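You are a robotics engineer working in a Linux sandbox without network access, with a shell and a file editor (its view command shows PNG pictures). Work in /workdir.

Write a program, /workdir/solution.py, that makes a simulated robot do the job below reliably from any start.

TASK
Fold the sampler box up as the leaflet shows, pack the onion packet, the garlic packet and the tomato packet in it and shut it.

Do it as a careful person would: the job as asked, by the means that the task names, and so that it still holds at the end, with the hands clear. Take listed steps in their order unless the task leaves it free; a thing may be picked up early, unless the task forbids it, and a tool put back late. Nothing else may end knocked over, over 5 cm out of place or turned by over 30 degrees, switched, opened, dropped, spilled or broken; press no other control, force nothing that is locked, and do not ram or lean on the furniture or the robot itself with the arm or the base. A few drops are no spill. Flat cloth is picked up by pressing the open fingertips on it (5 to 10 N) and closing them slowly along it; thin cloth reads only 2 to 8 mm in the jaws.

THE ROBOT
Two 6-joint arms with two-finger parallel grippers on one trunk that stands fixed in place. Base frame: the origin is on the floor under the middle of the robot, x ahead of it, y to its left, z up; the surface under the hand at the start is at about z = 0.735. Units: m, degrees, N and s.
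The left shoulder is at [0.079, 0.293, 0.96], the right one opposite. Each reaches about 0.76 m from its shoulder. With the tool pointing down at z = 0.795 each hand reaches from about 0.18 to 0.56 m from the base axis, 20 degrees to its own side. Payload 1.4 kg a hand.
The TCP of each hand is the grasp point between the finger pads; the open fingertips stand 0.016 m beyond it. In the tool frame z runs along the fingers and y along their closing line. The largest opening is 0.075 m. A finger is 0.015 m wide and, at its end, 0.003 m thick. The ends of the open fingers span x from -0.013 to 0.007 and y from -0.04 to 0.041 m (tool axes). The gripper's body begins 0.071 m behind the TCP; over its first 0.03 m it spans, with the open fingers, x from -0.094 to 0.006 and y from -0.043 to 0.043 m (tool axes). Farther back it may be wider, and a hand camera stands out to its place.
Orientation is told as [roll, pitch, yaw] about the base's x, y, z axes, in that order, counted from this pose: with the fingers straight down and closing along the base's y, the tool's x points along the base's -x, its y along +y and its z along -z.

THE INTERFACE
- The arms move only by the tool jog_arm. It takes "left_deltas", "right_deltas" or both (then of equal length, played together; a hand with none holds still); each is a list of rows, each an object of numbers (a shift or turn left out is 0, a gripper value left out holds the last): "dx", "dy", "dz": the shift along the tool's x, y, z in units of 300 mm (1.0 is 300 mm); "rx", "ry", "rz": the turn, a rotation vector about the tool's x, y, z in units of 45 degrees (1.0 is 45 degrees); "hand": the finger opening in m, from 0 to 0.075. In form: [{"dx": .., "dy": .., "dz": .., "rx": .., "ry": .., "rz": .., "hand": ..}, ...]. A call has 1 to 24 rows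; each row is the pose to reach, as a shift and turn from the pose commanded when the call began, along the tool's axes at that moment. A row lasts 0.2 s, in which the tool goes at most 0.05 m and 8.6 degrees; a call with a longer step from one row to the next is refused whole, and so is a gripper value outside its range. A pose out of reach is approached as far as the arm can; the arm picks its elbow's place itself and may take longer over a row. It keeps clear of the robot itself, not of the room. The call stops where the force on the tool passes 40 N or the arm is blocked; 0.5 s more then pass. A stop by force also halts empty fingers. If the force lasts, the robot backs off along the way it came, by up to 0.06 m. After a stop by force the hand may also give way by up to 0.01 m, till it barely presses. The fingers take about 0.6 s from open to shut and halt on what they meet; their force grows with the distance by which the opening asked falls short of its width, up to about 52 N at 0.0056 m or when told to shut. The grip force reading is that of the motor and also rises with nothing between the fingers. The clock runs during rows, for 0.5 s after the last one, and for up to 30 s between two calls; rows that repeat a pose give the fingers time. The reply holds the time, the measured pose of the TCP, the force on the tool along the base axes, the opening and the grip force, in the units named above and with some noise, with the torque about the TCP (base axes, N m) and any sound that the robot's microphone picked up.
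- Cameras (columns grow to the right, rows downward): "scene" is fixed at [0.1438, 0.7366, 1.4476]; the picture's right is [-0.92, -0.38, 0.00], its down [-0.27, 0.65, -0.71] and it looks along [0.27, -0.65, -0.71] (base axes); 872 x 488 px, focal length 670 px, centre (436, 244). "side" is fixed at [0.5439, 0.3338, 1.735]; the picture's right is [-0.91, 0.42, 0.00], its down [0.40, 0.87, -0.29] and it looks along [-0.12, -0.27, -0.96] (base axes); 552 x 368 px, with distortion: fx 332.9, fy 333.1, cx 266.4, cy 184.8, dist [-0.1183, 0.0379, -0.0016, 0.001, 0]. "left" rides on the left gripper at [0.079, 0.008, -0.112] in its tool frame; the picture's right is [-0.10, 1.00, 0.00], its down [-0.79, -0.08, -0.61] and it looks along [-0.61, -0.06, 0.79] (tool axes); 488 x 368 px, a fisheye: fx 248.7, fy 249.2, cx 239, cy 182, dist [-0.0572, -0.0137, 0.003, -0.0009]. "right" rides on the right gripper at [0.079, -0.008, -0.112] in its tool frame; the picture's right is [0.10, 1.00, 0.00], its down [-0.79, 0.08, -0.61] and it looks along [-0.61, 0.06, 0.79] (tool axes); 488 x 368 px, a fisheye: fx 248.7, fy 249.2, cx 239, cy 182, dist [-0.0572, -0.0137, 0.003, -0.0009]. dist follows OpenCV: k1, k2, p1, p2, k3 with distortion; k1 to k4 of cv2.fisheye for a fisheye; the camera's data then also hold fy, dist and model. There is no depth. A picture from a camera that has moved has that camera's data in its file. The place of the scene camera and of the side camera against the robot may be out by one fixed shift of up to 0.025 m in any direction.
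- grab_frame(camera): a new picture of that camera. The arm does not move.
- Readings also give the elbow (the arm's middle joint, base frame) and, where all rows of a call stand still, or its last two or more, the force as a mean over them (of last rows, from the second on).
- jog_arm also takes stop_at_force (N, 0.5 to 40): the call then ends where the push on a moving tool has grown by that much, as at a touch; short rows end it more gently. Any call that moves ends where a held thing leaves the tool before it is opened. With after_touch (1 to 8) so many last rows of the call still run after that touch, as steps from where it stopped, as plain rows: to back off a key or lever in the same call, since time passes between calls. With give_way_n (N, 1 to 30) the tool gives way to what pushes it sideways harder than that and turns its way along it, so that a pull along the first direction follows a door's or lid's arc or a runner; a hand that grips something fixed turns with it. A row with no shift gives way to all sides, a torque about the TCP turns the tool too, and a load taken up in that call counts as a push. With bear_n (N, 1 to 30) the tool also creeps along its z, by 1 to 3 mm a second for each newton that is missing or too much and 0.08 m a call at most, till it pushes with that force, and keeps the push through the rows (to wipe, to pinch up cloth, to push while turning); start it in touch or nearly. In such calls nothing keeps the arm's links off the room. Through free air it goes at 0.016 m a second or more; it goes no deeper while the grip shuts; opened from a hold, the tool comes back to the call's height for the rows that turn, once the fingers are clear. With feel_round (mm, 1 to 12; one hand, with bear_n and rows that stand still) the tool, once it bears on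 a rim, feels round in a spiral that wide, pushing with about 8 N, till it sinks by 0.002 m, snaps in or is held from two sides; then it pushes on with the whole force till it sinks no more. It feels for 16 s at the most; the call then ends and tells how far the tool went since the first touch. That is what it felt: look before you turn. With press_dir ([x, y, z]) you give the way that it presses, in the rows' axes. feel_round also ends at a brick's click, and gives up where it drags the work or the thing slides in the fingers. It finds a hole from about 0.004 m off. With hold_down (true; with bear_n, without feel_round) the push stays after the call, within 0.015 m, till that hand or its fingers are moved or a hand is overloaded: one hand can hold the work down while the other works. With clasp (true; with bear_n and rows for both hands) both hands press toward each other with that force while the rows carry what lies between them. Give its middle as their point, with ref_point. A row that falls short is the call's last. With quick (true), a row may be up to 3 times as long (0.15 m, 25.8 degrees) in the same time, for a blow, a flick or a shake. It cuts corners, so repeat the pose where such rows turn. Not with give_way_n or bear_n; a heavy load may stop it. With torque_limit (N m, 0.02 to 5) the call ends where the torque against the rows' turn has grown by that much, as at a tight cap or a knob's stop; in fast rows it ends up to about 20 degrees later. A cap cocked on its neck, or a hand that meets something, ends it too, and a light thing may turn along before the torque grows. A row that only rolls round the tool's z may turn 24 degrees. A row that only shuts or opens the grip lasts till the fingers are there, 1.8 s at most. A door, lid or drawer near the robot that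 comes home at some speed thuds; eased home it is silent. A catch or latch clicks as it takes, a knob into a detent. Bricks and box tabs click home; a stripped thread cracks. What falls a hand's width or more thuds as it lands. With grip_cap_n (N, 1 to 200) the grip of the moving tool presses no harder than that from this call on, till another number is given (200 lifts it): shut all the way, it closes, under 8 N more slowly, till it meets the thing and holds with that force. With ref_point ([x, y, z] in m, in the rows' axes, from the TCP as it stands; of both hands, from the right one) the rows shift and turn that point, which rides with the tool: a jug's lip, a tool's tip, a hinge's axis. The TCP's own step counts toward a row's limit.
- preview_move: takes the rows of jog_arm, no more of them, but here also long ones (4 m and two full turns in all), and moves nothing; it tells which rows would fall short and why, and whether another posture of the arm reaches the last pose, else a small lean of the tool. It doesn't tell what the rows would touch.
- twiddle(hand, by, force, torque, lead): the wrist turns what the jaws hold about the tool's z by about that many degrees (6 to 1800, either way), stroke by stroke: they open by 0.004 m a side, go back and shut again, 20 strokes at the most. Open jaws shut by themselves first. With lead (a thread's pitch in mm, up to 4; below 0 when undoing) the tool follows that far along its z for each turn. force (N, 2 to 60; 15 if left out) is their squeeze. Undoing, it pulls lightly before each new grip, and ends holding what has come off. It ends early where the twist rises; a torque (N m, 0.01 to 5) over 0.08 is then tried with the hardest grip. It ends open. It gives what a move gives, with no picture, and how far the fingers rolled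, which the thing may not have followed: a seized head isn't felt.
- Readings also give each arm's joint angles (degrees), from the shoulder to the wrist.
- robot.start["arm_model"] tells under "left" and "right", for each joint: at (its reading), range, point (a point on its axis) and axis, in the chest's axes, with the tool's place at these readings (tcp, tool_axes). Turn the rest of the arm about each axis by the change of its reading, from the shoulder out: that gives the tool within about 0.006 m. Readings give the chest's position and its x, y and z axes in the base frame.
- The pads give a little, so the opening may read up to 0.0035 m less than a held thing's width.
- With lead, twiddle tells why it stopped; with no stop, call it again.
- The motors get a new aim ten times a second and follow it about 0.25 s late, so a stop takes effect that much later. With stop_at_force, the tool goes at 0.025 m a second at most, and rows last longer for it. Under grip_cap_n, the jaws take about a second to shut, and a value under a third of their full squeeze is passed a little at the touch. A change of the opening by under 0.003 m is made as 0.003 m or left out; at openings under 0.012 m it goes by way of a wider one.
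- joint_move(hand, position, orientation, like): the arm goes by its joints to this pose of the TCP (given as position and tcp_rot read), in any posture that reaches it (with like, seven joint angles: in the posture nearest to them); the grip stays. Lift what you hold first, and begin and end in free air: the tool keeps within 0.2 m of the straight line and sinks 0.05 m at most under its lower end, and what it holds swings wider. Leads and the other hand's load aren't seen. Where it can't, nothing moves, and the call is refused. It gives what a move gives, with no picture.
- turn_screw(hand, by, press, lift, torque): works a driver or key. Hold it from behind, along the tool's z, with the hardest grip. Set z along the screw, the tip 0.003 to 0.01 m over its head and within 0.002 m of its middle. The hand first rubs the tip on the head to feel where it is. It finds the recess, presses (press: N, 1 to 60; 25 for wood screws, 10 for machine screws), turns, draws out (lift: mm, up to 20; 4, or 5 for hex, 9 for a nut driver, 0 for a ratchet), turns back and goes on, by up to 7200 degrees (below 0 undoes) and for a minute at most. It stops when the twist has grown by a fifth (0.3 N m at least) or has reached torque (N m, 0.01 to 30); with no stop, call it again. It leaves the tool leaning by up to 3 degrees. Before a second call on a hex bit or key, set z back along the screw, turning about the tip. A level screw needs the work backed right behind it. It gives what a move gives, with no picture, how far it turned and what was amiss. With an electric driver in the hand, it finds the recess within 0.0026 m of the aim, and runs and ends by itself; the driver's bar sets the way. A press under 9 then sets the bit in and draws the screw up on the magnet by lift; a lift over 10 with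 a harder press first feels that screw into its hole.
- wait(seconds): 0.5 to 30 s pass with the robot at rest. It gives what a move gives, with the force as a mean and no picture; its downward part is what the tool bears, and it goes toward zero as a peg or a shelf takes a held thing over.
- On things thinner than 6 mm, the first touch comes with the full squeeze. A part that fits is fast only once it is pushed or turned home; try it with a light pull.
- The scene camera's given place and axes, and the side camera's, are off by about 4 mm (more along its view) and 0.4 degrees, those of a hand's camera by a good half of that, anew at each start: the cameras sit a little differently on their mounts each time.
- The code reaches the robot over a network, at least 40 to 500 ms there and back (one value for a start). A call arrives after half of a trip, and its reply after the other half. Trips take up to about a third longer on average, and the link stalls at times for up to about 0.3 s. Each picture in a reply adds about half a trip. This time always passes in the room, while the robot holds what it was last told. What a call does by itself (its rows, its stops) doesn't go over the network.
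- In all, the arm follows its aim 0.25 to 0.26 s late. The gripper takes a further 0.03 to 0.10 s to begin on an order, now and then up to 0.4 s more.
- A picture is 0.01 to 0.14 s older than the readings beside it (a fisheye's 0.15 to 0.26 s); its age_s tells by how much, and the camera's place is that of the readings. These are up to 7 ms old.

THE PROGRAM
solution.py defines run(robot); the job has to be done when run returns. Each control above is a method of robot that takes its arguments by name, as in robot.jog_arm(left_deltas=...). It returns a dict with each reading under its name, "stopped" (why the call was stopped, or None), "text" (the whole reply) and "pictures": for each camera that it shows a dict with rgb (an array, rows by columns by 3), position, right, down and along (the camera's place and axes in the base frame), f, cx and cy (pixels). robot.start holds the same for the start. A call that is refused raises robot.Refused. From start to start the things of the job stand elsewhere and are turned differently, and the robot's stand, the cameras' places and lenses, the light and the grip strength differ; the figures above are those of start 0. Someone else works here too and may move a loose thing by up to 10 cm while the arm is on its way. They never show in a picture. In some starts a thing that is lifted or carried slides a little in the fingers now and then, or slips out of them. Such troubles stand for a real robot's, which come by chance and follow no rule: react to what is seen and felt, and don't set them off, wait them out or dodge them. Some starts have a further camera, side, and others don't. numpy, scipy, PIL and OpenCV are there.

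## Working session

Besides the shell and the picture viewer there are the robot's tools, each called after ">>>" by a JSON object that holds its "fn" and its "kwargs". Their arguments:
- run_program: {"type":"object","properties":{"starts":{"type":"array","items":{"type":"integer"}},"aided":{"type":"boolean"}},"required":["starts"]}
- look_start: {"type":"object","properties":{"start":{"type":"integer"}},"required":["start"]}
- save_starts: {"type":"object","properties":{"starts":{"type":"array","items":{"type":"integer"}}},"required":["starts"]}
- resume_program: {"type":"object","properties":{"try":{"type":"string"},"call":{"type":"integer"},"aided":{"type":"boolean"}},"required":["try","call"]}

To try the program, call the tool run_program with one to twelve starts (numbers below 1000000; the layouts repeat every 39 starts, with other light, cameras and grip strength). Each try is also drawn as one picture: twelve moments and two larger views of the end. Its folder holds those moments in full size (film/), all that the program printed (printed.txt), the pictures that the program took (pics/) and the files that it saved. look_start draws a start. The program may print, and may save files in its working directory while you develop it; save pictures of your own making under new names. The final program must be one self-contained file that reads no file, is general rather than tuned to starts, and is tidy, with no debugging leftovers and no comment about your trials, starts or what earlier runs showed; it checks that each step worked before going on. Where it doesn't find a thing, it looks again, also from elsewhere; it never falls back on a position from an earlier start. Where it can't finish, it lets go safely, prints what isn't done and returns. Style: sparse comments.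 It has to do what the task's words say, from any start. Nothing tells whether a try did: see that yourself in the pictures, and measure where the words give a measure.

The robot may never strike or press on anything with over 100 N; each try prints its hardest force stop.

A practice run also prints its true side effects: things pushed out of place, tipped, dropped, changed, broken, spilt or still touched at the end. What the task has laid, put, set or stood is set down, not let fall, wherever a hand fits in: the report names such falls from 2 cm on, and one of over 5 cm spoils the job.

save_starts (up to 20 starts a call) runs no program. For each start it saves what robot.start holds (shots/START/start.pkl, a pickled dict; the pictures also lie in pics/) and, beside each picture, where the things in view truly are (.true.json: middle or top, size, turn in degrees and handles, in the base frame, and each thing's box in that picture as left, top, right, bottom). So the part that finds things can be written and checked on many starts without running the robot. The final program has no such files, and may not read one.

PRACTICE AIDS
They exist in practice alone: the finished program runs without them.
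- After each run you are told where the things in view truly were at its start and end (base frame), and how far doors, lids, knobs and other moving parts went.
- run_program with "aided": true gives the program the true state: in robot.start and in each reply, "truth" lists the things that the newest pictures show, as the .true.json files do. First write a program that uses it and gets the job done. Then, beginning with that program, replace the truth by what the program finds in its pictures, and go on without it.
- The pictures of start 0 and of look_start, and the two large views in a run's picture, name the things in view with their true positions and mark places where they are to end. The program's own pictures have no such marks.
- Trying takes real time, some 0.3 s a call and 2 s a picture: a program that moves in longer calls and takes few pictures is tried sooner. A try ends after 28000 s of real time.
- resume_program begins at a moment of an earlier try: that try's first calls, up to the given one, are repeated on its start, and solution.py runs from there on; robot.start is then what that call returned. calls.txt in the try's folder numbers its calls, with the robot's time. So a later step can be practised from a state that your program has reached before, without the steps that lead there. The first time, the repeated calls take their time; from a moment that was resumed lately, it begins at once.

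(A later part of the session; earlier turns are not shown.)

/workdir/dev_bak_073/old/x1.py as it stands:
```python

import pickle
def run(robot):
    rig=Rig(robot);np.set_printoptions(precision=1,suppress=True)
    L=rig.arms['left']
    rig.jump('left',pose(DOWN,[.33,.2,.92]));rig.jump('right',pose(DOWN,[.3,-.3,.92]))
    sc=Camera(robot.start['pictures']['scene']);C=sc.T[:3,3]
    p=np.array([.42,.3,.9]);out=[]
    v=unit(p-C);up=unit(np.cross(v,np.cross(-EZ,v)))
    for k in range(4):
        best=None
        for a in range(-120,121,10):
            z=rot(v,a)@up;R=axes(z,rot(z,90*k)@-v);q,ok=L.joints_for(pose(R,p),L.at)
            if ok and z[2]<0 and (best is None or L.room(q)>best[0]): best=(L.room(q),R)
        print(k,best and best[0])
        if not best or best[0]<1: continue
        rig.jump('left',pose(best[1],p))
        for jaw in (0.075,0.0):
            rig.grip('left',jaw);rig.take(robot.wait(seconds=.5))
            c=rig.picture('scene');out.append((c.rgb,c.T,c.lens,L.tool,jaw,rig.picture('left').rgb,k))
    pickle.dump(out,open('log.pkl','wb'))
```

```bash
cd /workdir/dev; cat a_core.py devlib.py; cat m0.py x1.py thaw.py
```

```text
"""Fold the sampler box, pack the three packets in it and shut it."""
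import contextlib
import copy
import heapq
import itertools
from functools import lru_cache

import numpy as np
import cv2
from scipy.ndimage import map_coordinates
from scipy.spatial.transform import Rotation as Rot

TABLE = 0.735
HANDS = ('left', 'right')
DOWN = np.diag([-1.0, 1.0, -1.0])
JOINTS = [0, 1, 3, 4, 5, 6]
EX, EY, EZ = np.eye(3)
STIFFNESS = np.array([80.0, 80, 80, 10, 10, 10])
LAG = np.radians([[-0.27, -1.05, -1.1, -0.75, -0.65, -0.6], [0.27, 1.05, 0.7, 0.7, 0.65, 0.65]])
TIP = np.array([0, 0, 0.016])
SQUARE = np.array([(1, 1, 0), (1, -1, 0), (-1, -1, 0), (-1, 1, 0)])


class Trouble(Exception):
    pass


# ---------------------------------------------------------------- geometry

def unit(v):
    v = np.asarray(v, float)
    return v / (np.linalg.norm(v, axis=-1, keepdims=True) + 1e-12)


def skew(v):
    return np.array([[0, -v[2], v[1]], [v[2], 0, -v[0]], [-v[1], v[0], 0.0]])


def turned(axis, radians):
    k, a = skew(axis), np.asarray(radians)[..., None, None]
    return np.eye(3) + np.sin(a) * k + (1 - np.cos(a)) * (k @ k)


def expm(w):
    a = np.sqrt(w[0] ** 2 + w[1] ** 2 + w[2] ** 2) + 1e-15
    return turned(w / a, a)


def logm(R):
    v = np.array([R[2, 1] - R[1, 2], R[0, 2] - R[2, 0], R[1, 0] - R[0, 1]]) / 2
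    s, c = np.linalg.norm(v), (np.trace(R) - 1) / 2
    if c < -0.99:
        return Rot.from_matrix(R).as_rotvec()
    return v if s < 1e-9 else v * np.arctan2(s, c) / s


def rot(axis, degrees):
    return turned(unit(axis), np.radians(degrees))


def pose(R=np.eye(3), p=(0, 0, 0)):
    T = np.zeros(np.broadcast_shapes(R.shape[:-2], np.shape(p)[:-1]) + (4, 4))
    T[..., :3, :3], T[..., :3, 3], T[..., 3, 3] = R, p, 1
    return T


def planar(place):
    """The transforms for places (x, y, yaw) on the table."""
    x, y, yaw = np.moveaxis(np.asarray(place, float), -1, 0)
    return pose(turned(EZ, np.radians(yaw)), np.stack([x, y, 0 * x], -1))


def inv(T):
    return pose(T[:3, :3].T, -T[:3, :3].T @ T[:3, 3])


def carry(T, P):
    """Points P[n, 3], or one point, as they lie under the transforms T[..., 4, 4]."""
    return P @ np.swapaxes(T[..., :3, :3], -1, -2) + (T[..., None, :3, 3] if np.ndim(P) > 1 else T[..., :3, 3])


def about(point, axis, degrees):
    R = rot(axis, degrees)
    return pose(R, point - R @ point)


def shifted(T, d):
    return pose(T[..., :3, :3], T[..., :3, 3] + d)


def blend(A, B, s):
    return pose(expm(s * logm(B[:3, :3] @ A[:3, :3].T)) @ A[:3, :3], A[:3, 3] + s * (B[:3, 3] - A[:3, 3]))


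def gap(A, B):
    return np.linalg.norm(A[:3, 3] - B[:3, 3]), np.degrees(np.linalg.norm(logm(A[:3, :3].T @ B[:3, :3])))


def wrap(degrees):
    return (degrees + 180) % 360 - 180


def mm(*v):
    return np.array(v, float) / 1000


def axes(along, side):
    """Tool axes with the fingers pointing along `along` and tool x as near to `side` as may be."""
    z = unit(along)
    x = unit(np.asarray(side, float) - z * np.dot(side, z))
    return np.column_stack([x, np.cross(z, x), z])


# ---------------------------------------------------------------- arms

class Way:
    """A point of a path: tool pose, opening, the force to exert at the tool's point `at`, the box as it will be.
    `order` is the opening to ask for where the jaws are to squeeze; `aid` tells the other hand's part (see Holds)."""

    def __init__(self, T, jaw=0.0, force=(0, 0, 0), box=None, at=TIP, speed=None, torque=0, order=None, aid=None):
        self.T, self.jaw, self.force, self.box, self.at, self.speed = T, jaw, np.array(force, float), box, at, speed
        self.torque, self.order, self.aid = np.zeros(3) + torque, order, aid
        self.wrench = np.r_[force, np.cross(T[:3, :3] @ at, force) + torque]

    @property
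    def grip(self):
        return self.jaw if self.order is None else self.order

    def but(self, **changes):
        return Way(**{**{k: v for k, v in vars(self).items() if k != 'wrench'}, **changes})

    def moved(self, G):
        return self.but(T=G @ self.T, force=G[:3, :3] @ self.force, torque=G[:3, :3] @ self.torque)

    def free(self, shift=(0, 0, 0)):
        return Way(shifted(self.T, shift), self.jaw, box=self.box, order=self.order)

    def back(self, distance):
        return self.free(distance * unit(EZ - self.T[:3, 2]))


class Arm:
    """Kinematics of one arm, its commanded pose and what is known of its errors."""

    def __init__(self, name, start):
        model, chest = start['arm_model'][name], np.array(start['chest position'])
        self.name = name
        self.at = np.radians(model['at'])[JOINTS]
        self.limits = np.radians(model['range'])[JOINTS]
        self.points = np.array(model['point'])[JOINTS] + chest
        self.axes = unit(np.array(model['axis'])[JOINTS])
        self.home = pose(Rot.from_matrix(np.array(model['tool_axes']).T).as_matrix(), np.array(model['tcp']) + chest)
        self.offset, self.seat = np.zeros(6), np.eye(4)
        self.lag = LAG.copy()
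        self.read(start)
        self.let_go()

    def read(self, reply):
        n = self.name
        self.seen = pose(Rot.from_euler('xyz', reply[n + '_tcp_rot'], degrees=True).as_matrix() @ DOWN, reply[n + '_position'])
        coarse = np.radians(reply[n + '_joint angles'])[JOINTS]
        self.q = (coarse + self.ik(self.seen, coarse)[0]) / 2
        self.opening = reply[n + '_opening']
        self.force = np.array(reply.get(n + '_mean force', reply[n + '_force']))

    def fk(self, q, jacobian=False):
        R, t, A, P = np.broadcast_to(np.eye(3), q.shape[:-1] + (3, 3)), 0, [], []
        for axis, point, turn in zip(self.axes, self.points, np.moveaxis(q - self.at, -1, 0)):
            A.append(R @ axis)
            P.append(R @ point + t)
            R = R @ turned(axis, turn)
            t = P[-1] - R @ point
        T = pose(R, t) @ self.home
        if not jacobian:
            return T
        A, D = np.stack(A, -1), T[..., :3, 3:] - np.stack(P, -1)
        return T, np.concatenate([np.cross(A, D, axis=-2), A], -2)

    def ik(self, T, q):
        for _ in range(40):
            now, J = self.fk(q, True)
            e = np.r_[T[:3, 3] - now[:3, 3], logm(T[:3, :3] @ now[:3, :3].T)]
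            if np.abs(e).max() < 2e-5:
                return q, True
            step = np.linalg.solve(J.T @ J + 1e-5 * np.eye(6), J.T @ e)
            q = q + step * min(1, 0.4 / np.abs(step).max())
        return q, False

    def joints_for(self, T, q):
        q, ok = self.ik(T, q + self.offset)
        return q - self.offset, ok

    def reaching(self, T, q):
        """Joint angles within their limits that put the tool at a pose or close by."""
        q, ok = self.joints_for(T, q)
        within = np.clip(q, self.limits[:, 0] + 0.02, self.limits[:, 1] - 0.02)
        if not ok or np.abs(within - q).max() > 0.12:
            raise Trouble('the %s arm cannot reach %s' % (self.name, np.round(T[:3, 3], 3)))
        return within

    @property
    def tool(self):
        return self.fk(self.q + self.offset)

    @property
    def goal(self):
        return self.fk(self.q_goal + self.offset)

    def lead(self, way):
        return np.where(way > 0, self.lag[1], -self.lag[0]) * way

    def learn(self):
        """At rest in free air, each joint's error shows how it lags here in the direction it last went."""
        self.lag = np.clip(self.lag + (np.outer([-1, 1], self.way) > 0.9) * (self.q_goal - self.q), LAG - 0.02, LAG + 0.02)

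    def row(self, T):
        D = inv(self.cmd) @ T
        return dict(zip(('dx', 'dy', 'dz', 'rx', 'ry', 'rz'), np.r_[D[:3, 3] / 0.3, logm(D[:3, :3]) * 4 / np.pi].tolist()))

    def let_go(self):
        """After a call that was cut short, the command of either arm is about where it stands."""
        self.cmd, self.q_cmd, self.q_goal, self.synced = self.seen, self.q, self.q, False
        self.way, self.wrench, self.jaw = np.zeros(6), np.zeros(6), self.opening

    def bearable(self, q, wrench):
        """How far the joints yield to a load, and the share of it at which the arm does not yet count as blocked."""
        J = self.fk(q, True)[1]
        yielding = (J * wrench[..., None]).sum(-2) / STIFFNESS
        share = 1 / np.maximum(1, np.linalg.norm((J[..., :3, :] * yielding[..., None, :]).sum(-1), axis=-1) / 0.095)
        return yielding * share[..., None], share

    def sag(self, q, wrench):
        return self.bearable(q, wrench)[0] if wrench.any() else 0


class Rig:
    """Moves both arms along paths, leading each joint by the lag that its friction causes."""

    def __init__(self, robot):
        self.robot = robot
        self.arms = {h: Arm(h, robot.start) for h in HANDS}
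        self.cameras = [c for c in ('scene', 'side') if c in robot.start['pictures']]
        self.places, self.clicks = {}, 0

    def take(self, reply):
        self.reply = reply
        self.clicks += sum(line.count('click') for line in reply['text'].splitlines() if 'heard' in line)
        for arm in self.arms.values():
            arm.read(reply)
        return reply

    def jump(self, hand, T):
        """An absolute move, after which the commanded pose is known again."""
        arm = self.arms[hand]
        q, _ = arm.joints_for(T, arm.q)
        cmd = arm.fk(q)
        angles = Rot.from_matrix(cmd[:3, :3] @ DOWN).as_euler('xyz', degrees=True)
        try:
            self.take(self.robot.joint_move(hand=hand, position=cmd[:3, 3].tolist(), orientation=angles.tolist()))
        except self.robot.Refused as refusal:
            raise Trouble(str(refusal))
        arm.cmd, arm.q_cmd, arm.q_goal, arm.wrench, arm.synced = cmd, q, q, np.zeros(6), True
        arm.way = np.clip((q - arm.q) / arm.lag[1], -1, 1)

    def send(self, rows, **options):
        """rows: for each hand a list of (joint command, opening)."""
        count = max(len(r) for r in rows.values())
        rows = {h: r + [r[-1]] * (count - len(r)) for h, r in rows.items()}
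        last = {h: (self.arms[h].q_cmd, self.arms[h].cmd) for h in rows}
        steps = {h: [] for h in rows}
        for i in range(count):
            gaps = [gap(last[h][1], self.arms[h].fk(rows[h][i][0])) for h in rows]
            n = int(max(max(d / 0.045, a / 7.8) for d, a in gaps)) + 1
            for h in rows:
                q0, (q1, jaw) = last[h][0], rows[h][i]
                for k in range(1, n + 1):
                    q = q0 + (q1 - q0) * k / n
                    steps[h].append((q, self.arms[h].fk(q), jaw))
                last[h] = steps[h][-1][:2]
        for i in range(0, len(steps[next(iter(rows))]), 24):
            call = {}
            for h in rows:
                arm, call[h + '_deltas'] = self.arms[h], []
                for q, T, jaw in steps[h][i:i + 24]:
                    row = arm.row(T)
                    if abs(jaw - arm.jaw) > 1e-6:
                        row['hand'] = arm.jaw = float(np.clip(jaw, 0, 0.075))
                    call[h + '_deltas'].append(row)
                arm.q_cmd, arm.cmd = q, T
            reply = self.take(self.robot.jog_arm(**call, **options))
            amiss = reply['stopped'] or next((line for line in reply['text'].splitlines() if 'out of reach' in line), None)
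            if amiss:
                for arm in self.arms.values():
                    arm.let_go()
                raise Trouble(amiss)

    def move(self, speed=0.12, turn=35, squeeze=None, closing=0.08, **paths):
        """Follow equally long lists of Ways, with one hand or both."""
        last = {h: Way(self.arms[h].goal, self.arms[h].jaw, self.arms[h].wrench[:3]) for h in paths}
        for h in paths:
            last[h].wrench = self.arms[h].wrench
        q, steps = {h: self.arms[h].q_goal for h in paths}, {h: [] for h in paths}
        for ways in zip(*paths.values()):
            ways, seconds = dict(zip(paths, ways)), 0.1
            for h, way in ways.items():
                d, a = gap(last[h].T, way.T)
                d += np.linalg.norm(way.force - last[h].force) / 500
                seconds = max(seconds, d / (way.speed or speed), a / turn, abs(way.grip - last[h].grip) / closing)
            n = int(seconds * 5 + 0.99)
            for h, way in ways.items():
                arm, old = self.arms[h], last[h]
                for s in np.arange(1, n + 1) / n:
                    q[h] = arm.reaching(blend(old.T, way.T, s), q[h])
                    steps[h].append((q[h], old.grip + (way.grip - old.grip) * s, old.wrench + (way.wrench - old.wrench) * s))
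            last = ways
        self.follow(steps, **({'grip_cap_n': squeeze} if squeeze else {}))

    def allowed(self, **paths):
        """Whether the robot would go through these Ways without falling short."""
        call = {}
        for h, ways in paths.items():
            arm, q, call[h + '_deltas'] = self.arms[h], self.arms[h].q_goal, []
            for way in ways[:24]:
                q, _ = arm.joints_for(way.T, q)
                call[h + '_deltas'].append(arm.row(arm.fk(q + arm.sag(q, 1.15 * way.wrench))))
        return 'would fall short' not in self.robot.preview_move(**call)['text']

    def follow(self, steps, **options):
        """steps: for each hand a list of (joint angles, opening, wrench to exert)."""
        rows = {}
        for h in steps:
            arm, rows[h] = self.arms[h], []
            for q, jaw, wrench in steps[h]:
                arm.way = np.clip(arm.way + (q - arm.q_goal) / np.radians(0.12), -1, 1)
                rows[h].append((q + arm.lead(arm.way) + arm.sag(q, wrench), jaw))
                arm.q_goal, arm.wrench = q, wrench
            rows[h].append(rows[h][-1])
        self.send(rows, **options)

    def grip(self, hand, opening, **options):
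        self.send({hand: [(self.arms[hand].q_cmd, opening)] * 2}, **options)

    def rest(self, seconds):
        self.take(self.robot.wait(seconds=seconds))

    def picture(self, camera):
        cam = Camera(self.robot.grab_frame(camera=camera)['pictures'][camera], self.arms.get(camera))
        cam.T = self.places.get(camera, cam.T)
        cam.links = np.vstack([limb(arm, arm.tool, 0)[1][:7] for arm in self.arms.values() if arm is not cam.arm])
        return cam


# ---------------------------------------------------------------- cameras

class Camera:
    def __init__(self, shot, arm=None):
        self.rgb, self.arm = shot['rgb'], arm
        self.lens = {k: shot.get(k) for k in ('f', 'fy', 'cx', 'cy', 'dist', 'model')}
        R = Rot.from_matrix(np.column_stack([shot['right'], shot['down'], shot['along']])).as_matrix()
        self.T = pose(R, shot['position'])
        if arm is not None:
            self.mount = arm.seat @ inv(arm.seen) @ self.T
            self.q, self.T = arm.q, arm.tool @ self.mount
        self.filtered, self.links = None, []

    def pivot(self):
        return self.T[:3, 3] if self.arm is None else (self.T @ inv(self.mount))[:3, 3]

    def inside(self, u):
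        height, width = self.rgb.shape[:2]
        ok = (u[..., 0] > 4) & (u[..., 0] < width - 5) & (u[..., 1] > 4) & (u[..., 1] < height - 5)
        if self.lens['model'] == 'fisheye':
            ok &= np.hypot(u[..., 0] - self.lens['cx'], u[..., 1] - self.lens['cy']) < 0.93 * self.lens['f']
        return ok

    def layers(self):
        """Log pictures of red over blue and of brightness, and where the robot is not in the way. Also finds the table's tint."""
        if self.filtered is None:
            self.logs = logs = np.log(cv2.GaussianBlur(self.rgb.astype(np.float32), (0, 0), 0.7) + 4)
            warm, light = logs[..., 0] - logs[..., 2], logs.mean(-1)
            u = self.project(np.mgrid[0.3:0.75:0.01, -0.35:0.6:0.01, TABLE:TABLE + 0.5].reshape(3, -1).T)
            col, row = u[self.inside(u)].astype(int).T
            if len(col) < 50:
                row, col = np.mgrid[50:300:10, 100:400:10].reshape(2, -1)
            level = np.percentile(light[row, col], 75)
            lit, dark = light[row, col] > level - 0.65, light < level - 0.95
            self.neutral = np.percentile(warm[row, col][lit], 15) + 0.02
            self.grey = np.median(logs[row, col][lit & (warm[row, col] < self.neutral + 0.1)], 0)
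            black = np.uint8(dark & (cv2.GaussianBlur(warm, (0, 0), 1) < self.neutral + 0.25))
            plain = 1 - np.float32(cv2.dilate(cv2.erode(black, None), None, iterations=4) * dark)
            for *centre, radius in self.links:
                depth = (centre - self.T[:3, 3]) @ self.T[:3, 2]
                if depth > 0.1:
                    cv2.circle(plain, tuple(map(int, self.project(centre))), int(1.1 * self.lens['f'] * radius / depth), 0, -1)
            self.filtered = warm, light, plain
        return self.filtered

    def sample(self, P, layer):
        """Where a grid of points is in plain view, and what a layer has there."""
        u = self.project(P).astype(np.float32)
        plain, values = (cv2.remap(picture, u[..., 0], u[..., 1], cv2.INTER_LINEAR) for picture in (self.layers()[2], layer))
        return self.inside(u) & (plain > 0.5), values

    def inks(self):
        """How red, green and blue each pixel is; grey and card count as none of them."""
        self.layers()
        red, green, blue = np.moveaxis(self.logs - self.grey, -1, 0)
        hue = (red - green) - 0.7 * np.maximum(green - blue, 0)
        return np.clip(np.dstack([hue - 0.14, np.minimum(-hue - 0.14, green - blue), np.minimum(blue - red, blue - green) - 0.1]) / 0.12, 0, 1)

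    def project(self, P):
        x, y, z = np.moveaxis((np.asarray(P) - self.T[:3, 3]) @ self.T[:3, :3], -1, 0)
        lens = self.lens
        if lens['model'] == 'fisheye':
            r = np.hypot(x, y) + 1e-12
            t, k = np.minimum(np.arctan2(r, z), 1.5), lens['dist']
            t2 = t * t
            g = t * (1 + t2 * (k[0] + t2 * (k[1] + t2 * (k[2] + t2 * k[3])))) / r
            u, v = x * g, y * g
        else:
            z = np.maximum(z, 0.01)
            u, v = np.clip(x / z, -1.5, 1.5), np.clip(y / z, -1.5, 1.5)
            if lens['dist'] is not None:
                k1, k2, p1, p2, k3 = lens['dist']
                r2 = u * u + v * v
                g = 1 + r2 * (k1 + r2 * (k2 + r2 * k3))
                u, v = u * g + 2 * p1 * u * v + p2 * (r2 + 2 * u * u), v * g + p1 * (r2 + 2 * v * v) + 2 * p2 * u * v
        return np.stack([lens['f'] * u + lens['cx'], (lens['fy'] or lens['f']) * v + lens['cy']], -1)


import pickle,builtins,time,zlib
SHORT={'left side':'LS','right side':'RS','left back ear':'LB','right back ear':'RB','left front ear':'LF','right front ear':'RF','front wall':'F','wall top':'T','inner wall':'I','back wall':'B','lid':'L','left lid wing':'LW','right lid wing':'RW','lid flap':'P'}
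TRUTH={};FRESH=[]
I=lambda v:','.join(str(int(round(x))) for x in v)
def tangles(): return {n:TRUTH['sampler box '+n]['now'] for n in SHORT if 'sampler box '+n in TRUTH}
def tbox():
    t=TRUTH['sampler box'];return Box.lying(*t['centre'][:2],t['yaw'],{**dict.fromkeys(SHORT,0.),**tangles()})
def astr(a): return ' '.join(f'{SHORT[k]}{round(v)}'+'?'*('sampler box '+k not in FRESH) for k,v in a.items() if abs(v)>=1)
def show(rig,tag,hands=HANDS):
    b=TRUTH.get('sampler box')
    print(tag,astr(tangles()),'|',b and I(list(np.array(b['centre'])*1000)+[b['yaw'],b['tilt']]),*['%s e%s'%(h[0].upper(),I((rig.arms[h].tool-rig.arms[h].goal)[:3,3]*1000)) for h in hands])
LOG=[];CAMS=[];CREW=[]
_init=Crew.__init__
def init(self,robot):
    _init(self,robot);CREW[:]=[self]
Crew.__init__=init
_take=Rig.take
def take(self,reply):
    r=_take(self,reply)
    TRUTH.update({t['name']:t for t in reply.get('truth',[])});FRESH[:]=[t['name'] for t in reply.get('truth',[])]
    LOG.append(dict(r={k:v for k,v in reply.items() if k not in('pictures',)},arms={h:dict(q=a.q,qc=a.q_cmd,qg=a.q_goal,way=a.way,w=a.wrench,tool=a.tool,goal=a.goal,jaw=a.jaw) for h,a in self.arms.items()},box=CREW and CREW[0].box and (CREW[0].box.place.tolist(),{k:float(v) for k,v in CREW[0].box.angles.items()})))
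    return r
Rig.take=take
_picture=Rig.picture
def picture(self,camera):
    c=_picture(self,camera)
    CAMS.append(dict(name=camera,T=c.T.copy(),links=c.links,mount=getattr(c,'mount',None),truth=dict(TRUTH),t=self.reply['t']))
    return c
Rig.picture=picture
LOGF=open('log.txt','w')
def print(*a,**k):
    builtins.print(*a,file=LOGF,flush=True,**k)
def run(robot):
    import traceback
    np.set_printoptions(precision=1,suppress=True,linewidth=200)
    TRUTH.update({t['name']:t for t in robot.start.get('truth',[])})
    try: main(robot)
    except Exception: print(traceback.format_exc()[-900:])
    finally: pickle.dump((dict(robot.start,pictures=None),LOG,CAMS,MEAS),open('log.pkl','wb'))
def resume(robot,live=False):
    crew=Job(robot);d=STATES[min(STATES,key=lambda t:abs(t-robot.start['t']))]
    if TRUTH: TRUTH.update({**d['truth'],**TRUTH})
    crew.rig.reply=robot.start;crew.before=tangles()
    for h,arm in crew.arms.items(): arm.offset,arm.seat=np.array(d[h][0]),np.array(d[h][1])
    crew.rig.places={k:np.array(v) for k,v in d['places'].items()};crew.box=Box.lying(*d['place'],d['angles']);crew.packets={k:np.array(v) for k,v in d['packets'].items()};crew.rig.clicks=d['clicks'];crew.packed=d.get('packed',{})
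    tall=np.arange(260)[:,None]>=np.array(d['tall'])[None];crew.table=Table(d['edge'],np.unpackbits(np.frombuffer(zlib.decompress(d['low']),np.uint8)).reshape(260,400)>0,tall)
    for h,arm in crew.arms.items():
        a=d['arms'][h];arm.q_cmd,arm.q_goal,arm.way,arm.wrench=(np.array(a[k]) for k in ('qc','qg','way','w'));arm.cmd=arm.fk(arm.q_cmd);arm.synced=True;arm.jaw=a['jaw'] or (arm.opening>.02)*arm.opening
    mark(crew,'r')
    return crew
def mark(crew,tag):
    d={h:(a.offset.tolist(),a.seat.tolist()) for h,a in crew.arms.items()};d.update(places={k:v.tolist() for k,v in crew.rig.places.items()},place=crew.box.place.tolist(),angles={k:float(v) for k,v in crew.box.angles.items()})
    t=crew.table;d.update(packets={k:v.tolist() for k,v in crew.packets.items()},clicks=crew.rig.clicks,packed={k:float(v) for k,v in crew.packed.items()},edge=float(t.edge),tall=(260-t.tall.sum(0)).tolist(),low=zlib.compress(np.packbits(t.taken&~t.tall).tobytes()))
    open('state_%s.py'%tag,'w').write('STATE=%r\n'%d);print('mark',tag,'t',crew.rig.reply['t'])
_approach=Crew.approach
def approach(crew,task):
    t0=time.process_time();hand,legs,paths=r=_approach(crew,task);Rb=crew.box.T[:3,:3];T=paths[1][hand][0].T;hold=paths[0].get(other(hand),[None])[0];crew.before=tangles()
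    print('>',task.name,hand,'z',I(T[:3,2]@Rb*100),'x',I(T[:3,0]@Rb*100),'hold',hold and I(carry(inv(crew.box.T)@hold.T,TIP)*1000),'err',I(shift_to(tbox().place,crew.box.place)*[1e3,1e3,1]) if TRUTH else '','t',crew.rig.reply['t'],'cpu %.1f'%(time.process_time()-t0))
    return r
Crew.approach=approach
_run=Crew.run;VERBOSE=[0]
def run_leg(crew,hand,leg,path):
    n=len(LOG)
    try: _run(crew,hand,leg,path)
    finally:
        if VERBOSE[0]>1: [crew.rig.picture(c) for c in (other(hand),'scene')]
        arm,w,Rb=crew.arms[hand],path[hand][-1],crew.box.T[:3,:3];now=tangles()
        snd=[l for e in LOG[n:] for l in e['r']['text'].splitlines() if 'heard' in l]
        if VERBOSE[0] or snd: print('   jaw %.1f/%.1f'%(arm.opening*1e3,w.jaw*1e3),'e',I((carry(arm.tool,w.at)-carry(w.T,w.at))@Rb*1e3),'F',I(arm.force@Rb),'x %.1f'%crew.extra,'lag',round(gap(arm.seen,arm.cmd)[0]*1e3),astr({k:v for k,v in now.items() if abs(v-crew.before.get(k,0))>2}),*snd,*(['aid e',I((carry(crew.arms[other(hand)].tool,TIP)-carry(path[other(hand)][-1].T,TIP))@Rb*1e3),'box',I((tbox().T[:3,3]-crew.box.T[:3,3])@Rb*1e3),TRUTH['sampler box']['tilt']] if leg[-1].aid else []))
Crew.run=run_leg
_slide=Crew.slide
def slide_(crew,target):
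    v=VERBOSE[0];VERBOSE[0]=0;r=_slide(crew,target);VERBOSE[0]=v
    if r: print('  slid',r,I(target*[1e3,1e3,1]),'->',I(crew.box.place*[1e3,1e3,1]))
    return r
Crew.slide=slide_

CHEAT=[0];MEAS=[]
_measure=Job.measure
def measure(crew,spans,*a,**k):
    n=len(CAMS);before=crew.box;t0=time.process_time();_measure(crew,spans,*a,**k);b=crew.box
    MEAS.append(dict(cams=list(range(n,len(CAMS))),place=before.place,angles=before.angles,spans=spans,got=b.angles,truth=dict(TRUTH),t=crew.rig.reply['t']))
    if not TRUTH: return print('  =',' '.join('%s%.0f'%(SHORT[k],b.angles[k]) for k in spans),I(b.place*[1e3,1e3,1]))
    t=tbox();bad={k:v for k,v in t.angles.items() if abs(v-b.angles[k])>6}
    print('  =',' '.join('%s%.0f/%.0f'%(SHORT[k],b.angles[k],t.angles[k]) for k in spans),'| off:',' '.join('%s%.0f/%.0f'%(SHORT[k],b.angles[k],v) for k,v in bad.items() if k not in spans),'|',I(t.place*[1e3,1e3,1]),'err',I(shift_to(t.place,b.place)*[1e3,1e3,1]),'tilt',TRUTH['sampler box']['tilt'],'cpu %.1f'%(time.process_time()-t0))
    if CHEAT[0]: crew.box=b.bent(bad)
Job.measure=measure
_recover=Job.recover
def recover(crew):
    import sys;e=sys.exc_info()[1]
    print('!',str(e).replace('out of reach, approached as far as the arm can','').replace('; the commanded pose is now the measured one','')[:120],astr(tangles()),'t',crew.rig.reply['t']);_recover(crew)
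Job.recover=recover
_read=read_box
def read_box(cams,box,spans):
    r=_read(cams,box,spans)
    if r[0]<.75: print('  share %.2f'%r[0],len(cams),I(r[1].place*[1e3,1e3,1]),TRUTH and I(tbox().place*[1e3,1e3,1]))
    return r
def tpacket(n):
    t=TRUTH[n+' packet'];return pose(rot(EZ,t['yaw']),np.array(t['centre'])-.01*EZ)
_seek=Job.seek
def seek(crew,n):
    r=_seek(crew,n)
    if TRUTH: print('  seen',n,I(carry(inv(crew.box.T),r[:3,3])*1e3),'true',I(carry(inv(tbox().T),tpacket(n)[:3,3])*1e3),round(wrap(TRUTH[n+' packet']['yaw']-tbox().place[2])),TRUTH[n+' packet']['tilt'])
    return r
Job.seek=seek
def chain(crew,first=0,last=99):
    for i,step in list(enumerate(crew.steps()))[first:last]:
        step();mark(crew,str(i))
    crew.recover();crew.rig.rest(10);crew.rig.picture('scene');TRUTH and show(crew.rig,'end',[])
def main(robot):
    chain(Job(robot))
def main(robot):
    crew=resume(robot);VERBOSE[0]=1
    try: crew.perform(crew.prepare([shut_task(crew.box)]))
    except Trouble as e: crew.snag=e;crew.recover()
    crew.measure({});crew.rig.rest(10);print(astr(tangles()))
# thaw.py RUN T [RUN T ...] -> st.py with STATES keyed by time; prints the call numbers
import sys,pickle,glob,re,numpy as np
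out={}
for run,t in zip(sys.argv[1::2],sys.argv[2::2]):
    d='/workdir/runs/'+run;t=float(t)
    st,LOG,C,M=pickle.load(open(d+'/log.pkl','rb'))
    e=min(LOG,key=lambda e:abs(e['r']['t']-t));t=e['r']['t']
    marks=[(float(l.split()[3]),l.split()[1]) for l in open(d+'/log.txt') if l.startswith('mark')]
    tag=([m for m in marks if m[0]<=t+.01] or marks[:1])[-1][1]
    g={};exec(open(d+'/state_%s.py'%tag).read(),g);S=g['STATE']
    S['arms']={h:dict(qc=a['qc'].tolist(),qg=a['qg'].tolist(),way=np.array(a['way']).tolist(),w=a['w'].tolist(),jaw=a.get('jaw',0.)) for h,a in e['arms'].items()}
    TT={}
    for x in LOG:
        if x['r']['t']<=t: TT.update({k['name']:k for k in x['r'].get('truth',[])})
    S['truth']=TT
    if 'box' in e and e['box']: S['place'],S['angles']=e['box']
    else:
        errs=[[float(v) for v in re.search(r'err (\S+)',l).group(1).split(',')] for l in open(d+'/log.txt') if l.startswith('>') and float(re.search(r' t (\S+)',l).group(1))<=t]
        b=TT['sampler box'];S['place']=(np.array([*b['centre'][:2],b['yaw']])+np.array(errs[-1])/[1e3,1e3,1]).tolist()
        S['angles']={k:float(TT.get('sampler box '+k,{}).get('now',0.)) for k in S['angles']}
    S['clicks']=sum(l.count('click') for x in LOG if x['r']['t']<=t for l in x['r']['text'].splitlines() if 'heard' in l) or S['clicks']
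    call=[l.split()[0] for l in open(d+'/calls.txt') if l[0].isdigit() and abs(float(l.split()[1])-t)<.051 and 'grab' not in l and 'preview' not in l]
    print(run,'call',call,'t',t);out[t]=S
open('/workdir/dev/st.py','w').write('STATES=%r\n'%out)
```

```bash
cd /workdir/dev; cat tl.py lg.sh sm.py; python3 sm.py 075
```

```text
import pickle,sys,numpy as np
from scipy.spatial.transform import Rotation as R
s,LOG,C=pickle.load(open(sys.argv[1]+'/log.pkl','rb'))[:3]
SH={'left side':'LS','right side':'RS','left back ear':'LB','right back ear':'RB','left front ear':'LF','right front ear':'RF','front wall':'F','wall top':'T','inner wall':'I','back wall':'B','lid':'L','left lid wing':'LW','right lid wing':'RW','lid flap':'P'}
t0,t1=float(sys.argv[2]),float(sys.argv[3]);show=sys.argv[4].split(',') if len(sys.argv)>4 else [];TT={};I=lambda v:','.join(str(int(round(x))) for x in v)
off=np.array([float(x) for x in sys.argv[5].split(',')]+[0])/1e3 if len(sys.argv)>5 else 0
for e in LOG:
    r=e['r'];T={t['name']:t for t in r.get('truth',[])};TT.update(T);b=TT.get('sampler box')
    if t0<=r['t']<=t1:
        Rb=R.from_euler('z',b['yaw'],degrees=True).as_matrix();o=[]
        for h,a in e['arms'].items():
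            tip=lambda T:T[:3,3]+T[:3,2]*.016
            o.append('| %s %s j%.1f g%.0f e%s F%s'%(h[0],I((tip(a['tool'])-off-[*b['centre'][:2],.735])@Rb*1e3),r[h+'_opening']*1e3,r[h+'_grip_force'],I((tip(a['tool'])-tip(a['goal']))@Rb*1e3),I(np.array(r[h+'_force'])@Rb)))
        print(r['t'],I(np.array(b['centre'])*1e3),round(b['yaw']),round(b['tilt']),*['%s%.0f%s'%(v,TT['sampler box '+k]['now'],'?'*('sampler box '+k not in T)) for k,v in SH.items() if v in show and 'sampler box '+k in TT],*o,*[l for l in r['text'].splitlines() if 'heard' in l])
#!/bin/bash
# lg.sh RUN from-mark n
awk "/^mark $2 /{f=1} f" /workdir/runs/$1/log.txt | grep -v "^  share 0.[67]" | head -${3:-30} | sed 's/ tilt 0 cpu.*//; s/ cpu.*//; s/| off:  |/|/; s/(the readings are.*stop)//' | cut -c1-170
import sys,re,glob
for d in sorted(glob.glob('/workdir/runs/%s_start*'%sys.argv[1]),key=lambda d:int(d.split('start')[1])):
    if len(sys.argv)>2 and d.split('start')[1] not in sys.argv[2:]: continue
    L=open(d+'/log.txt').read().splitlines();o=[];n=0
    for l in L:
        if l.startswith('>'): n+=1
        elif l.startswith('mark'): o.append('[%s:%d@%.0f]'%(l.split()[1],n,float(l.split()[3])));n=0
        elif l.startswith('!') and 'left the tool' not in l and not l.startswith('! None'): o.append(re.sub(r' (LS|RS)\d.* t ',' t',l).replace('stopped in row','row').replace('the ','')[:95])
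        elif l.startswith('  share') and float(l.split()[1])<.6: o.append('sh'+l.split()[1])
        elif l.startswith('  ='):
            for k,a,b in re.findall(r'([A-Z]+)(-?\d+)/(-?\d+)',l.split('| off')[0]):
                if abs(int(a)-int(b))>9 and not (k=='T' and int(b)>74) and not(k=='P' and int(b)>80): o.append('%s%s/%s'%(k,a,b))
        elif l.startswith('  seen') and 'true' in l and len(l.split('true ')[1].split(',')[0])<4 and abs(int(l.split('true ')[1].split(',')[1]))<50 and abs(int(l.split('true ')[1].split(',')[0]))<90: o.append('in '+l.split('true ')[1])
        elif l.startswith('end'): o.append('END '+' '.join(w for w in l.split() if re.match(r'(F|B|L|P|I)\d',w)))
        elif 'Error' in l or 'Trouble:' in l: o.append(l[-110:])
    print(d.split('start')[1],'L%d'%(int(d.split('start')[1])%39),*o)
3 L3 <run_path>.Trouble: the blank is not to be seen
7 L7 [0:0@57] [1:7@255] [2:5@462] T18/7 T46/9 T71/9 T26/6 ! row 5 (left hand): force on tool passed its limit at 43 N (readings are from after stop) t680 ! row 6 (left hand): force on tool passed its limit at 40 N (readings are from after stop) t754 T37/18 T47/28 T52/28 T46/28 T49/28 T47/28 T53/28 <run_path>.Trouble: the front wall will not stay up
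9 L9 [0:0@72] [1:10@463] [2:6@742] <run_path>.Trouble: the inner wall will not stay folded
18 L18 [0:0@56] [1:6@230] ! right hand : row 21 (row 21: arm would meet robot's body; short by 0.005 m and 2.0 degrees) t [2:6@482] T56/46 T56/46 T58/46 T60/46 T63/46 T59/46 T60/46 <run_path>.Trouble: the front wall will not stay up
19 L19 [0:0@59] [1:13@438] [2:6@667] ! row 7 (right hand): force on tool passed its limit at 40 N (readings are from after stop) t89 [3:10@1052] [4:3@1154] ! row 7 (left hand): arm was blocked t1286.0 [5:12@1525] [6:5@1697] in -59,8,2 2 0 in 59,7,2 -1 0 in -3,10,2 0 0 [7:3@1830] [8:1@1878] END F89 I90 B88 L95 P84?
21 L21 [0:0@59] [1:6@229] ! left hand missed its grip t467.9 ! right hand : row 6 (row 6: arm would meet robot's body; short by 0.008 m and 3.0 degrees) t49 ! right hand : row 19 (row 19: arm would meet robot's body; short by 0.008 m and 2.0 degrees) t [2:9@612] ! no way to get at inner wall t646.2 ! no way to get at inner wall t663.8 ! no way to get at inner wall t679.2 ! no way to get at inner wall t694.9 ! no way to get at inner wall t710.6 ! no way to get at inner wall t726.3 ! no way to get at inner wall t742.0 ! no way to get at inner wall t757.9 ! no way to get at inner wall t773.5 ! no way to get at inner wall t789.1 <run_path>.Trouble: the inner wall will not stay folded
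22 L22 [0:0@55] [1:10@321] [2:9@647] T21/8 T66/10 T27/8 T48/33 T45/32 T47/33 T55/32 ! row 7 (right hand): arm was blocked t1117.0 T61/33 T46/32 T52/33 T53/33 <run_path>.Trouble: the front wall will not stay up
23 L23 [0:0@64] <run_path>.Trouble: the right side will not stay folded
27 L27 [0:0@54] [1:8@273] [2:7@562] T69/59 ! no way to get at inner wall t973.1 ! no way to get at inner wall t994.4 ! no way to get at inner wall t1016.1 ! no way to get at inner wall t1037.8 ! no way to get at inner wall t1059.7 ! no way to get at inner wall t1082.0 ! no way to get at inner wall t1104.1 ! no way to get at inner wall t1126.2 <run_path>.Trouble: the front wall will not stay up
28 L28 [0:0@59] [1:8@297] RS95/80 [2:5@526] [3:7@788] [4:3@898] [5:10@1204] [6:3@1324] in -64,12,2 0 0 in 58,16,2 0 0 <run_path>.Trouble: the tomato packet is not to be seen
37 L37 [0:0@55] [1:14@434] [2:7@702] [3:8@968] [4:5@1110] ! row 2 (left hand): force on tool passed its limit at 40 N (readings are from after stop) t121 [5:9@1377] [6:4@1514] in -56,11,2 -177 0 ! right hand missed garlic packet t1590.8 ! right hand missed garlic packet t1634.5 <run_path>.Trouble: not all packets are in the box
39 L0 [0:0@59] [1:9@330] [2:7@629] ! row 7 (right hand): force on tool passed its limit at 40 N (readings are from after stop) t94 [3:11@1010] [4:2@1084] [5:9@1370] [6:3@1486] in -61,12,2 1 0 in 57,13,2 4 0 in -4,10,2 0 0 [7:3@1623] B69/52 B69/52 P74/58 ! no way to get at lid t1730.2 L39/49 P71/58 ! no way to get at lid t1761.9 B64/52 L35/49 <run_path>.Trouble: the lid will not stay shut
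```

```bash
cd /workdir/dev; ./lg.sh 075_start7 2 16; echo; ./lg.sh 075_start22 2 12; echo; ./lg.sh 075_start18 2 16; echo; ./lg.sh 075_start9 2 22
```

```text
mark 2 t 462.4
> inner wall left z -21,4,-98 x 98,1,-21 hold None err 11,-5,-1 t 470.4
  = T5/4 | 406,138,-161 err 10,-7,-1
> inner wall left z -21,4,-98 x 98,1,-21 hold None err 12,-5,-1 t 497.8
! stopped in row 15 (left hand): the held thing left the tool LS78 RS79 LB69 RB69 LF69 RF68 T7 I15 t 507.4
  = T18/7 | off: I0/14 | 407,135,-161 err 9,-7,-1
> inner wall left z -21,4,-98 x 98,1,-21 hold None err 11,-6,-1 t 532.5
  = T46/9 | off: I0/42 | 406,138,-161 err 9,-7,-1
> inner wall left z -21,-3,-98 x 98,-1,-21 hold None err 11,-5,-1 t 559.1
  = T71/9 | off: I0/67 | 406,138,-161 err 9,-5,-1
> inner wall left z 0,32,-95 x 100,0,0 hold 45,12,3 err 7,-4,-1 t 594.2
  = LS68/72 RS74/71 F40/41 T26/6 | off: I0/23 | 406,138,-161 err 8,-6,-1
> inner wall left z 0,34,-94 x 100,0,0 hold 30,40,3 err 9,-8,-1 t 635.5
! stopped in row 5 (left hand): the force on the tool passed its limit at 43 N  LS89 RS89 LB69 RB69 LF89 RF89 F86 T77 I60 t 680.4
  = LS86/81 RS80/80 F51/52 T39/48 | off: LF69/80 RF68/80 I54/38 | 404,143,-161 err 10,-7,-1
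> inner wall left z 0,50,-87 x 100,0,0 hold 30,40,5 err 12,-8,-1 t 719.3

mark 2 t 647.1
> inner wall left z 21,4,-98 x -98,1,-21 hold None err 17,2,0 t 654.7
  = T4/4 | 466,250,-18 err 14,3,0
> inner wall left z 21,4,-98 x -98,1,-21 hold None err 15,2,0 t 679.1
  = T8/5 | 465,246,-18 err 14,3,0
> inner wall left z 0,4,-100 x -100,0,0 hold None err 14,2,0 t 703.5
  = T21/8 | off: I0/17 | 467,251,-18 err 15,3,0
> inner wall left z 21,4,-98 x -98,1,-21 hold None err 17,1,0 t 727.1
  = T66/10 | off: I0/62 | 466,248,-18 err 15,2,0
> left side left z 7,0,-100 x 0,-100,0 hold None err 18,4,0 t 761.5
  =  | off: T66/10 I0/62 | 438,169,-90 err 15,3,0
  slid 9 450,170,-90 -> 453,172,-90

mark 2 t 481.5
> inner wall left z -21,4,-98 x 98,1,-21 hold None err 15,-3,0 t 488.4
  = T4/6 | 403,265,-161 err 10,-4,0
> inner wall left z -21,4,-98 x 98,1,-21 hold None err 14,-4,0 t 514.5
  = T8/8 | 403,269,-161 err 10,-5,0
> inner wall left z 0,4,-100 x 100,0,0 hold None err 13,-4,0 t 540.7
  = T19/18 | 405,265,-161 err 10,-6,0
> inner wall left z -21,4,-98 x 98,1,-21 hold None err 14,-4,0 t 566.0
  = T33/30 | 405,267,-161 err 10,-5,-1
> inner wall left z -21,4,-98 x 98,1,-21 hold None err 14,-4,0 t 591.7
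  = T73/68 | 404,270,-161 err 10,-4,-1
> left side left z -7,0,-100 x 0,-100,0 hold None err 11,-4,0 t 628.2
  =  | 339,217,-126 err 8,-2,0
  slid 9 345,215,-126 -> 347,215,-126
> inner wall left z 42,27,-87 x 91,-13,40 hold 45,12,4 err 11,-6,0 t 655.5
  = LS71/72 RS75/71 F44/45 T27/28 | 341,217,-127 err 11,-3,0

mark 2 t 741.6
> inner wall left z 21,4,-98 x -98,1,-21 hold None err -12,-6,0 t 751.8
  = T2/3 | 393,228,0 err -13,-2,1
> inner wall left z 0,4,-100 x -100,0,0 hold None err -11,-4,0 t 785.1
  = T3/4 | 394,240,0 err -14,-3,0
> inner wall left z 0,4,-100 x -100,0,0 hold None err -13,-4,0 t 819.1
  = T3/5 | 394,250,0 err -14,-2,0
> inner wall left z 21,4,-98 x -98,1,-21 hold None err -13,-5,0 t 853.3
  = T4/6 | 392,260,1 err -15,-3,0
> inner wall left z 41,4,-91 x -91,2,-41 hold None err -13,-6,0 t 887.7
  = T5/7 | 388,266,2 err -14,-3,0
> inner wall left z 41,4,-91 x -91,2,-41 hold None err -12,-5,0 t 921.9
  = T11/14 | 387,272,2 err -14,-2,0
> inner wall left z 21,4,-98 x -98,1,-21 hold None err -14,-5,0 t 954.7
  = T16/19 | 385,279,2 err -14,-2,1
> inner wall left z 21,4,-98 x -98,1,-21 hold None err -14,-5,0 t 987.8
  = T19/22 | 383,290,2 err -14,-2,0
> inner wall left z 0,4,-100 x -100,0,0 hold None err -12,-2,0 t 1021.0
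  = T22/25 | 383,307,2 err -15,-3,0
> inner wall left z 0,4,-100 x -100,0,0 hold None err -14,-3,0 t 1055.0
  = T37/32 | off: I0/7 | 382,328,2 err -14,-1,1
Traceback (most recent call last):
```

```bash
cd /workdir/dev; sed -n 1,110p b_box.py
```

```text
# ---------------------------------------------------------------- the box

HALF = 0.0015
SIDES = {'left': -1, 'right': 1}
FRONT = ['inner wall', 'wall top', 'front wall']
STANDING = FRONT + ['left front ear', 'right front ear', 'left side', 'right side']


class Panel:
    """A convex piece of the blank. Box axes: x to its right side, y to its lid, origin in the floor's middle."""

    def __init__(self, outline, parent=None, hinge=(0, 0), out=(0, 1)):
        V = np.array(outline, float) / 1000
        if np.sum(V[:, 0] * np.roll(V[:, 1], -1) - V[:, 1] * np.roll(V[:, 0], -1)) < 0:
            V = V[::-1]
        self.V = np.c_[V, np.zeros(len(V))]
        self.normals = np.cross(unit(np.roll(self.V, -1, 0) - self.V), EZ)
        self.bounds = (self.normals * self.V).sum(1)
        self.parent, self.hinge, self.out = parent, mm(*hinge, 0), np.array([*out, 0.0])
        self.axis = np.cross(self.out, EZ)
        self.depth = ((self.V - self.hinge) @ self.out).max()
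        points, normals = [], []
        for a, b, n in zip(self.V, np.roll(self.V, -1, 0), self.normals):
            count = int(np.linalg.norm(b - a) / 0.005)
            points += [a + (b - a) * (k + 0.5) / count for k in range(count)]
            normals += [n] * count
        self.rim, self.rim_normals = np.array(points), np.array(normals)
        grid = np.mgrid[-0.15:0.15:0.012, -0.18:0.29:0.012, 0:1].reshape(3, -1).T
        self.cloud = np.vstack([self.V, self.rim, grid[self.outside(grid) < -0.004]])

    def outside(self, P):
        return (P @ self.normals.T - self.bounds).max(-1)


def both(half):
    return half + [(-x, y) for x, y in half[::-1]]


def blank():
    panels = {
        'floor': Panel(both([(96.5, -69), (96.5, 69)])),
        'front wall': Panel(both([(96.5, -116), (96.5, -69)]), 'floor', (0, -69), (0, -1)),
        'wall top': Panel(both([(94, -123), (94, -116)]), 'front wall', (0, -116), (0, -1)),
        'inner wall': Panel(both([(91, -168), (93.5, -123)]), 'wall top', (0, -123), (0, -1)),
        'back wall': Panel(both([(96.5, 69), (96.5, 116)]), 'floor', (0, 69)),
        'lid': Panel(both([(92.3, 116), (92.3, 244)]), 'back wall', (0, 116)),
        'lid flap': Panel(both([(86.5, 244), (76, 282.5)]), 'lid', (0, 244)),
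    }
    for side, s in SIDES.items():
        def add(name, outline, parent, hinge, out):
            panels[side + name] = Panel([(s * x, y) for x, y in outline], parent, (s * hinge[0], hinge[1]), (s * out[0], out[1]))
        add(' side', [(96.5, -65.7), (143.5, -65.7), (143.5, 65.7), (96.5, 65.7)], 'floor', (96.5, 0), (1, 0))
        add(' front ear', [(99.5, -65.7), (141.5, -65.7), (141.5, -105), (131, -125), (99.5, -125)], side + ' side', (120, -65.7), (0, -1))
        add(' back ear', [(99.5, 65.7), (141.5, 65.7), (141.5, 99), (131, 119), (99.5, 119)], side + ' side', (120, 65.7), (0, 1))
        add(' lid wing', [(92.3, 237), (131, 221), (131, 165), (122, 147), (112, 135), (103, 127), (92.3, 122)], 'lid', (92.3, 190), (1, 0))
    return panels


PANELS = blank()
NAMES = list(PANELS)
RIM = np.vstack([p.rim for p in PANELS.values()])
RIM_NORMALS = np.vstack([p.rim_normals for p in PANELS.values()])
RIM_OWNER = np.concatenate([[i] * len(p.rim) for i, p in enumerate(PANELS.values())])
TABS = (np.abs(np.abs(RIM[:, 0]) - 0.0525) < 0.018) & (RIM[:, 1] < -0.1679)
RIM[TABS, 1] -= 0.003


def lineage(name):
    return [] if name is None else [name] + lineage(PANELS[name].parent)


MOVED_BY = {n: np.array([n in lineage(m) for m in NAMES]) for n in NAMES}


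class Box:
    """Where the box lies and how far each crease is bent, in degrees."""

    def __init__(self, T, angles=None):
        self.T, self.angles = T, dict(angles or dict.fromkeys(NAMES[1:], 0.0))
        self.frames = {'floor': T}
        for name in NAMES[1:]:
            p = PANELS[name]
            self.frames[name] = self.frames[p.parent] @ about(p.hinge, p.axis, self.angles[name])
        self.stack = np.array([self.frames[n] for n in NAMES])

    @staticmethod
    def lying(x, y, yaw, angles=None):
        return Box(pose(rot(EZ, yaw), (x, y, TABLE + HALF)), angles)

    @property
    def place(self):
        return np.array([*self.T[:2, 3], np.degrees(np.arctan2(self.T[1, 0], self.T[0, 0]))])

    @property
    def home(self):
        """The same box at the origin, where strokes are laid out."""
        return Box.lying(0, 0, 0, self.angles)

    def slope(self, name):
        return sum(self.angles.get(n, 0) for n in lineage(name))

    def bent(self, changes):
        return Box(self.T, {**self.angles, **changes})

    def crease(self, name):
        """Axes at a crease, fixed to the parent: x along it, y out over the unbent panel, z up from it."""
        p = PANELS[name]
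        return self.frames[p.parent] @ pose(np.column_stack([p.axis, p.out, EZ]), p.hinge)
```

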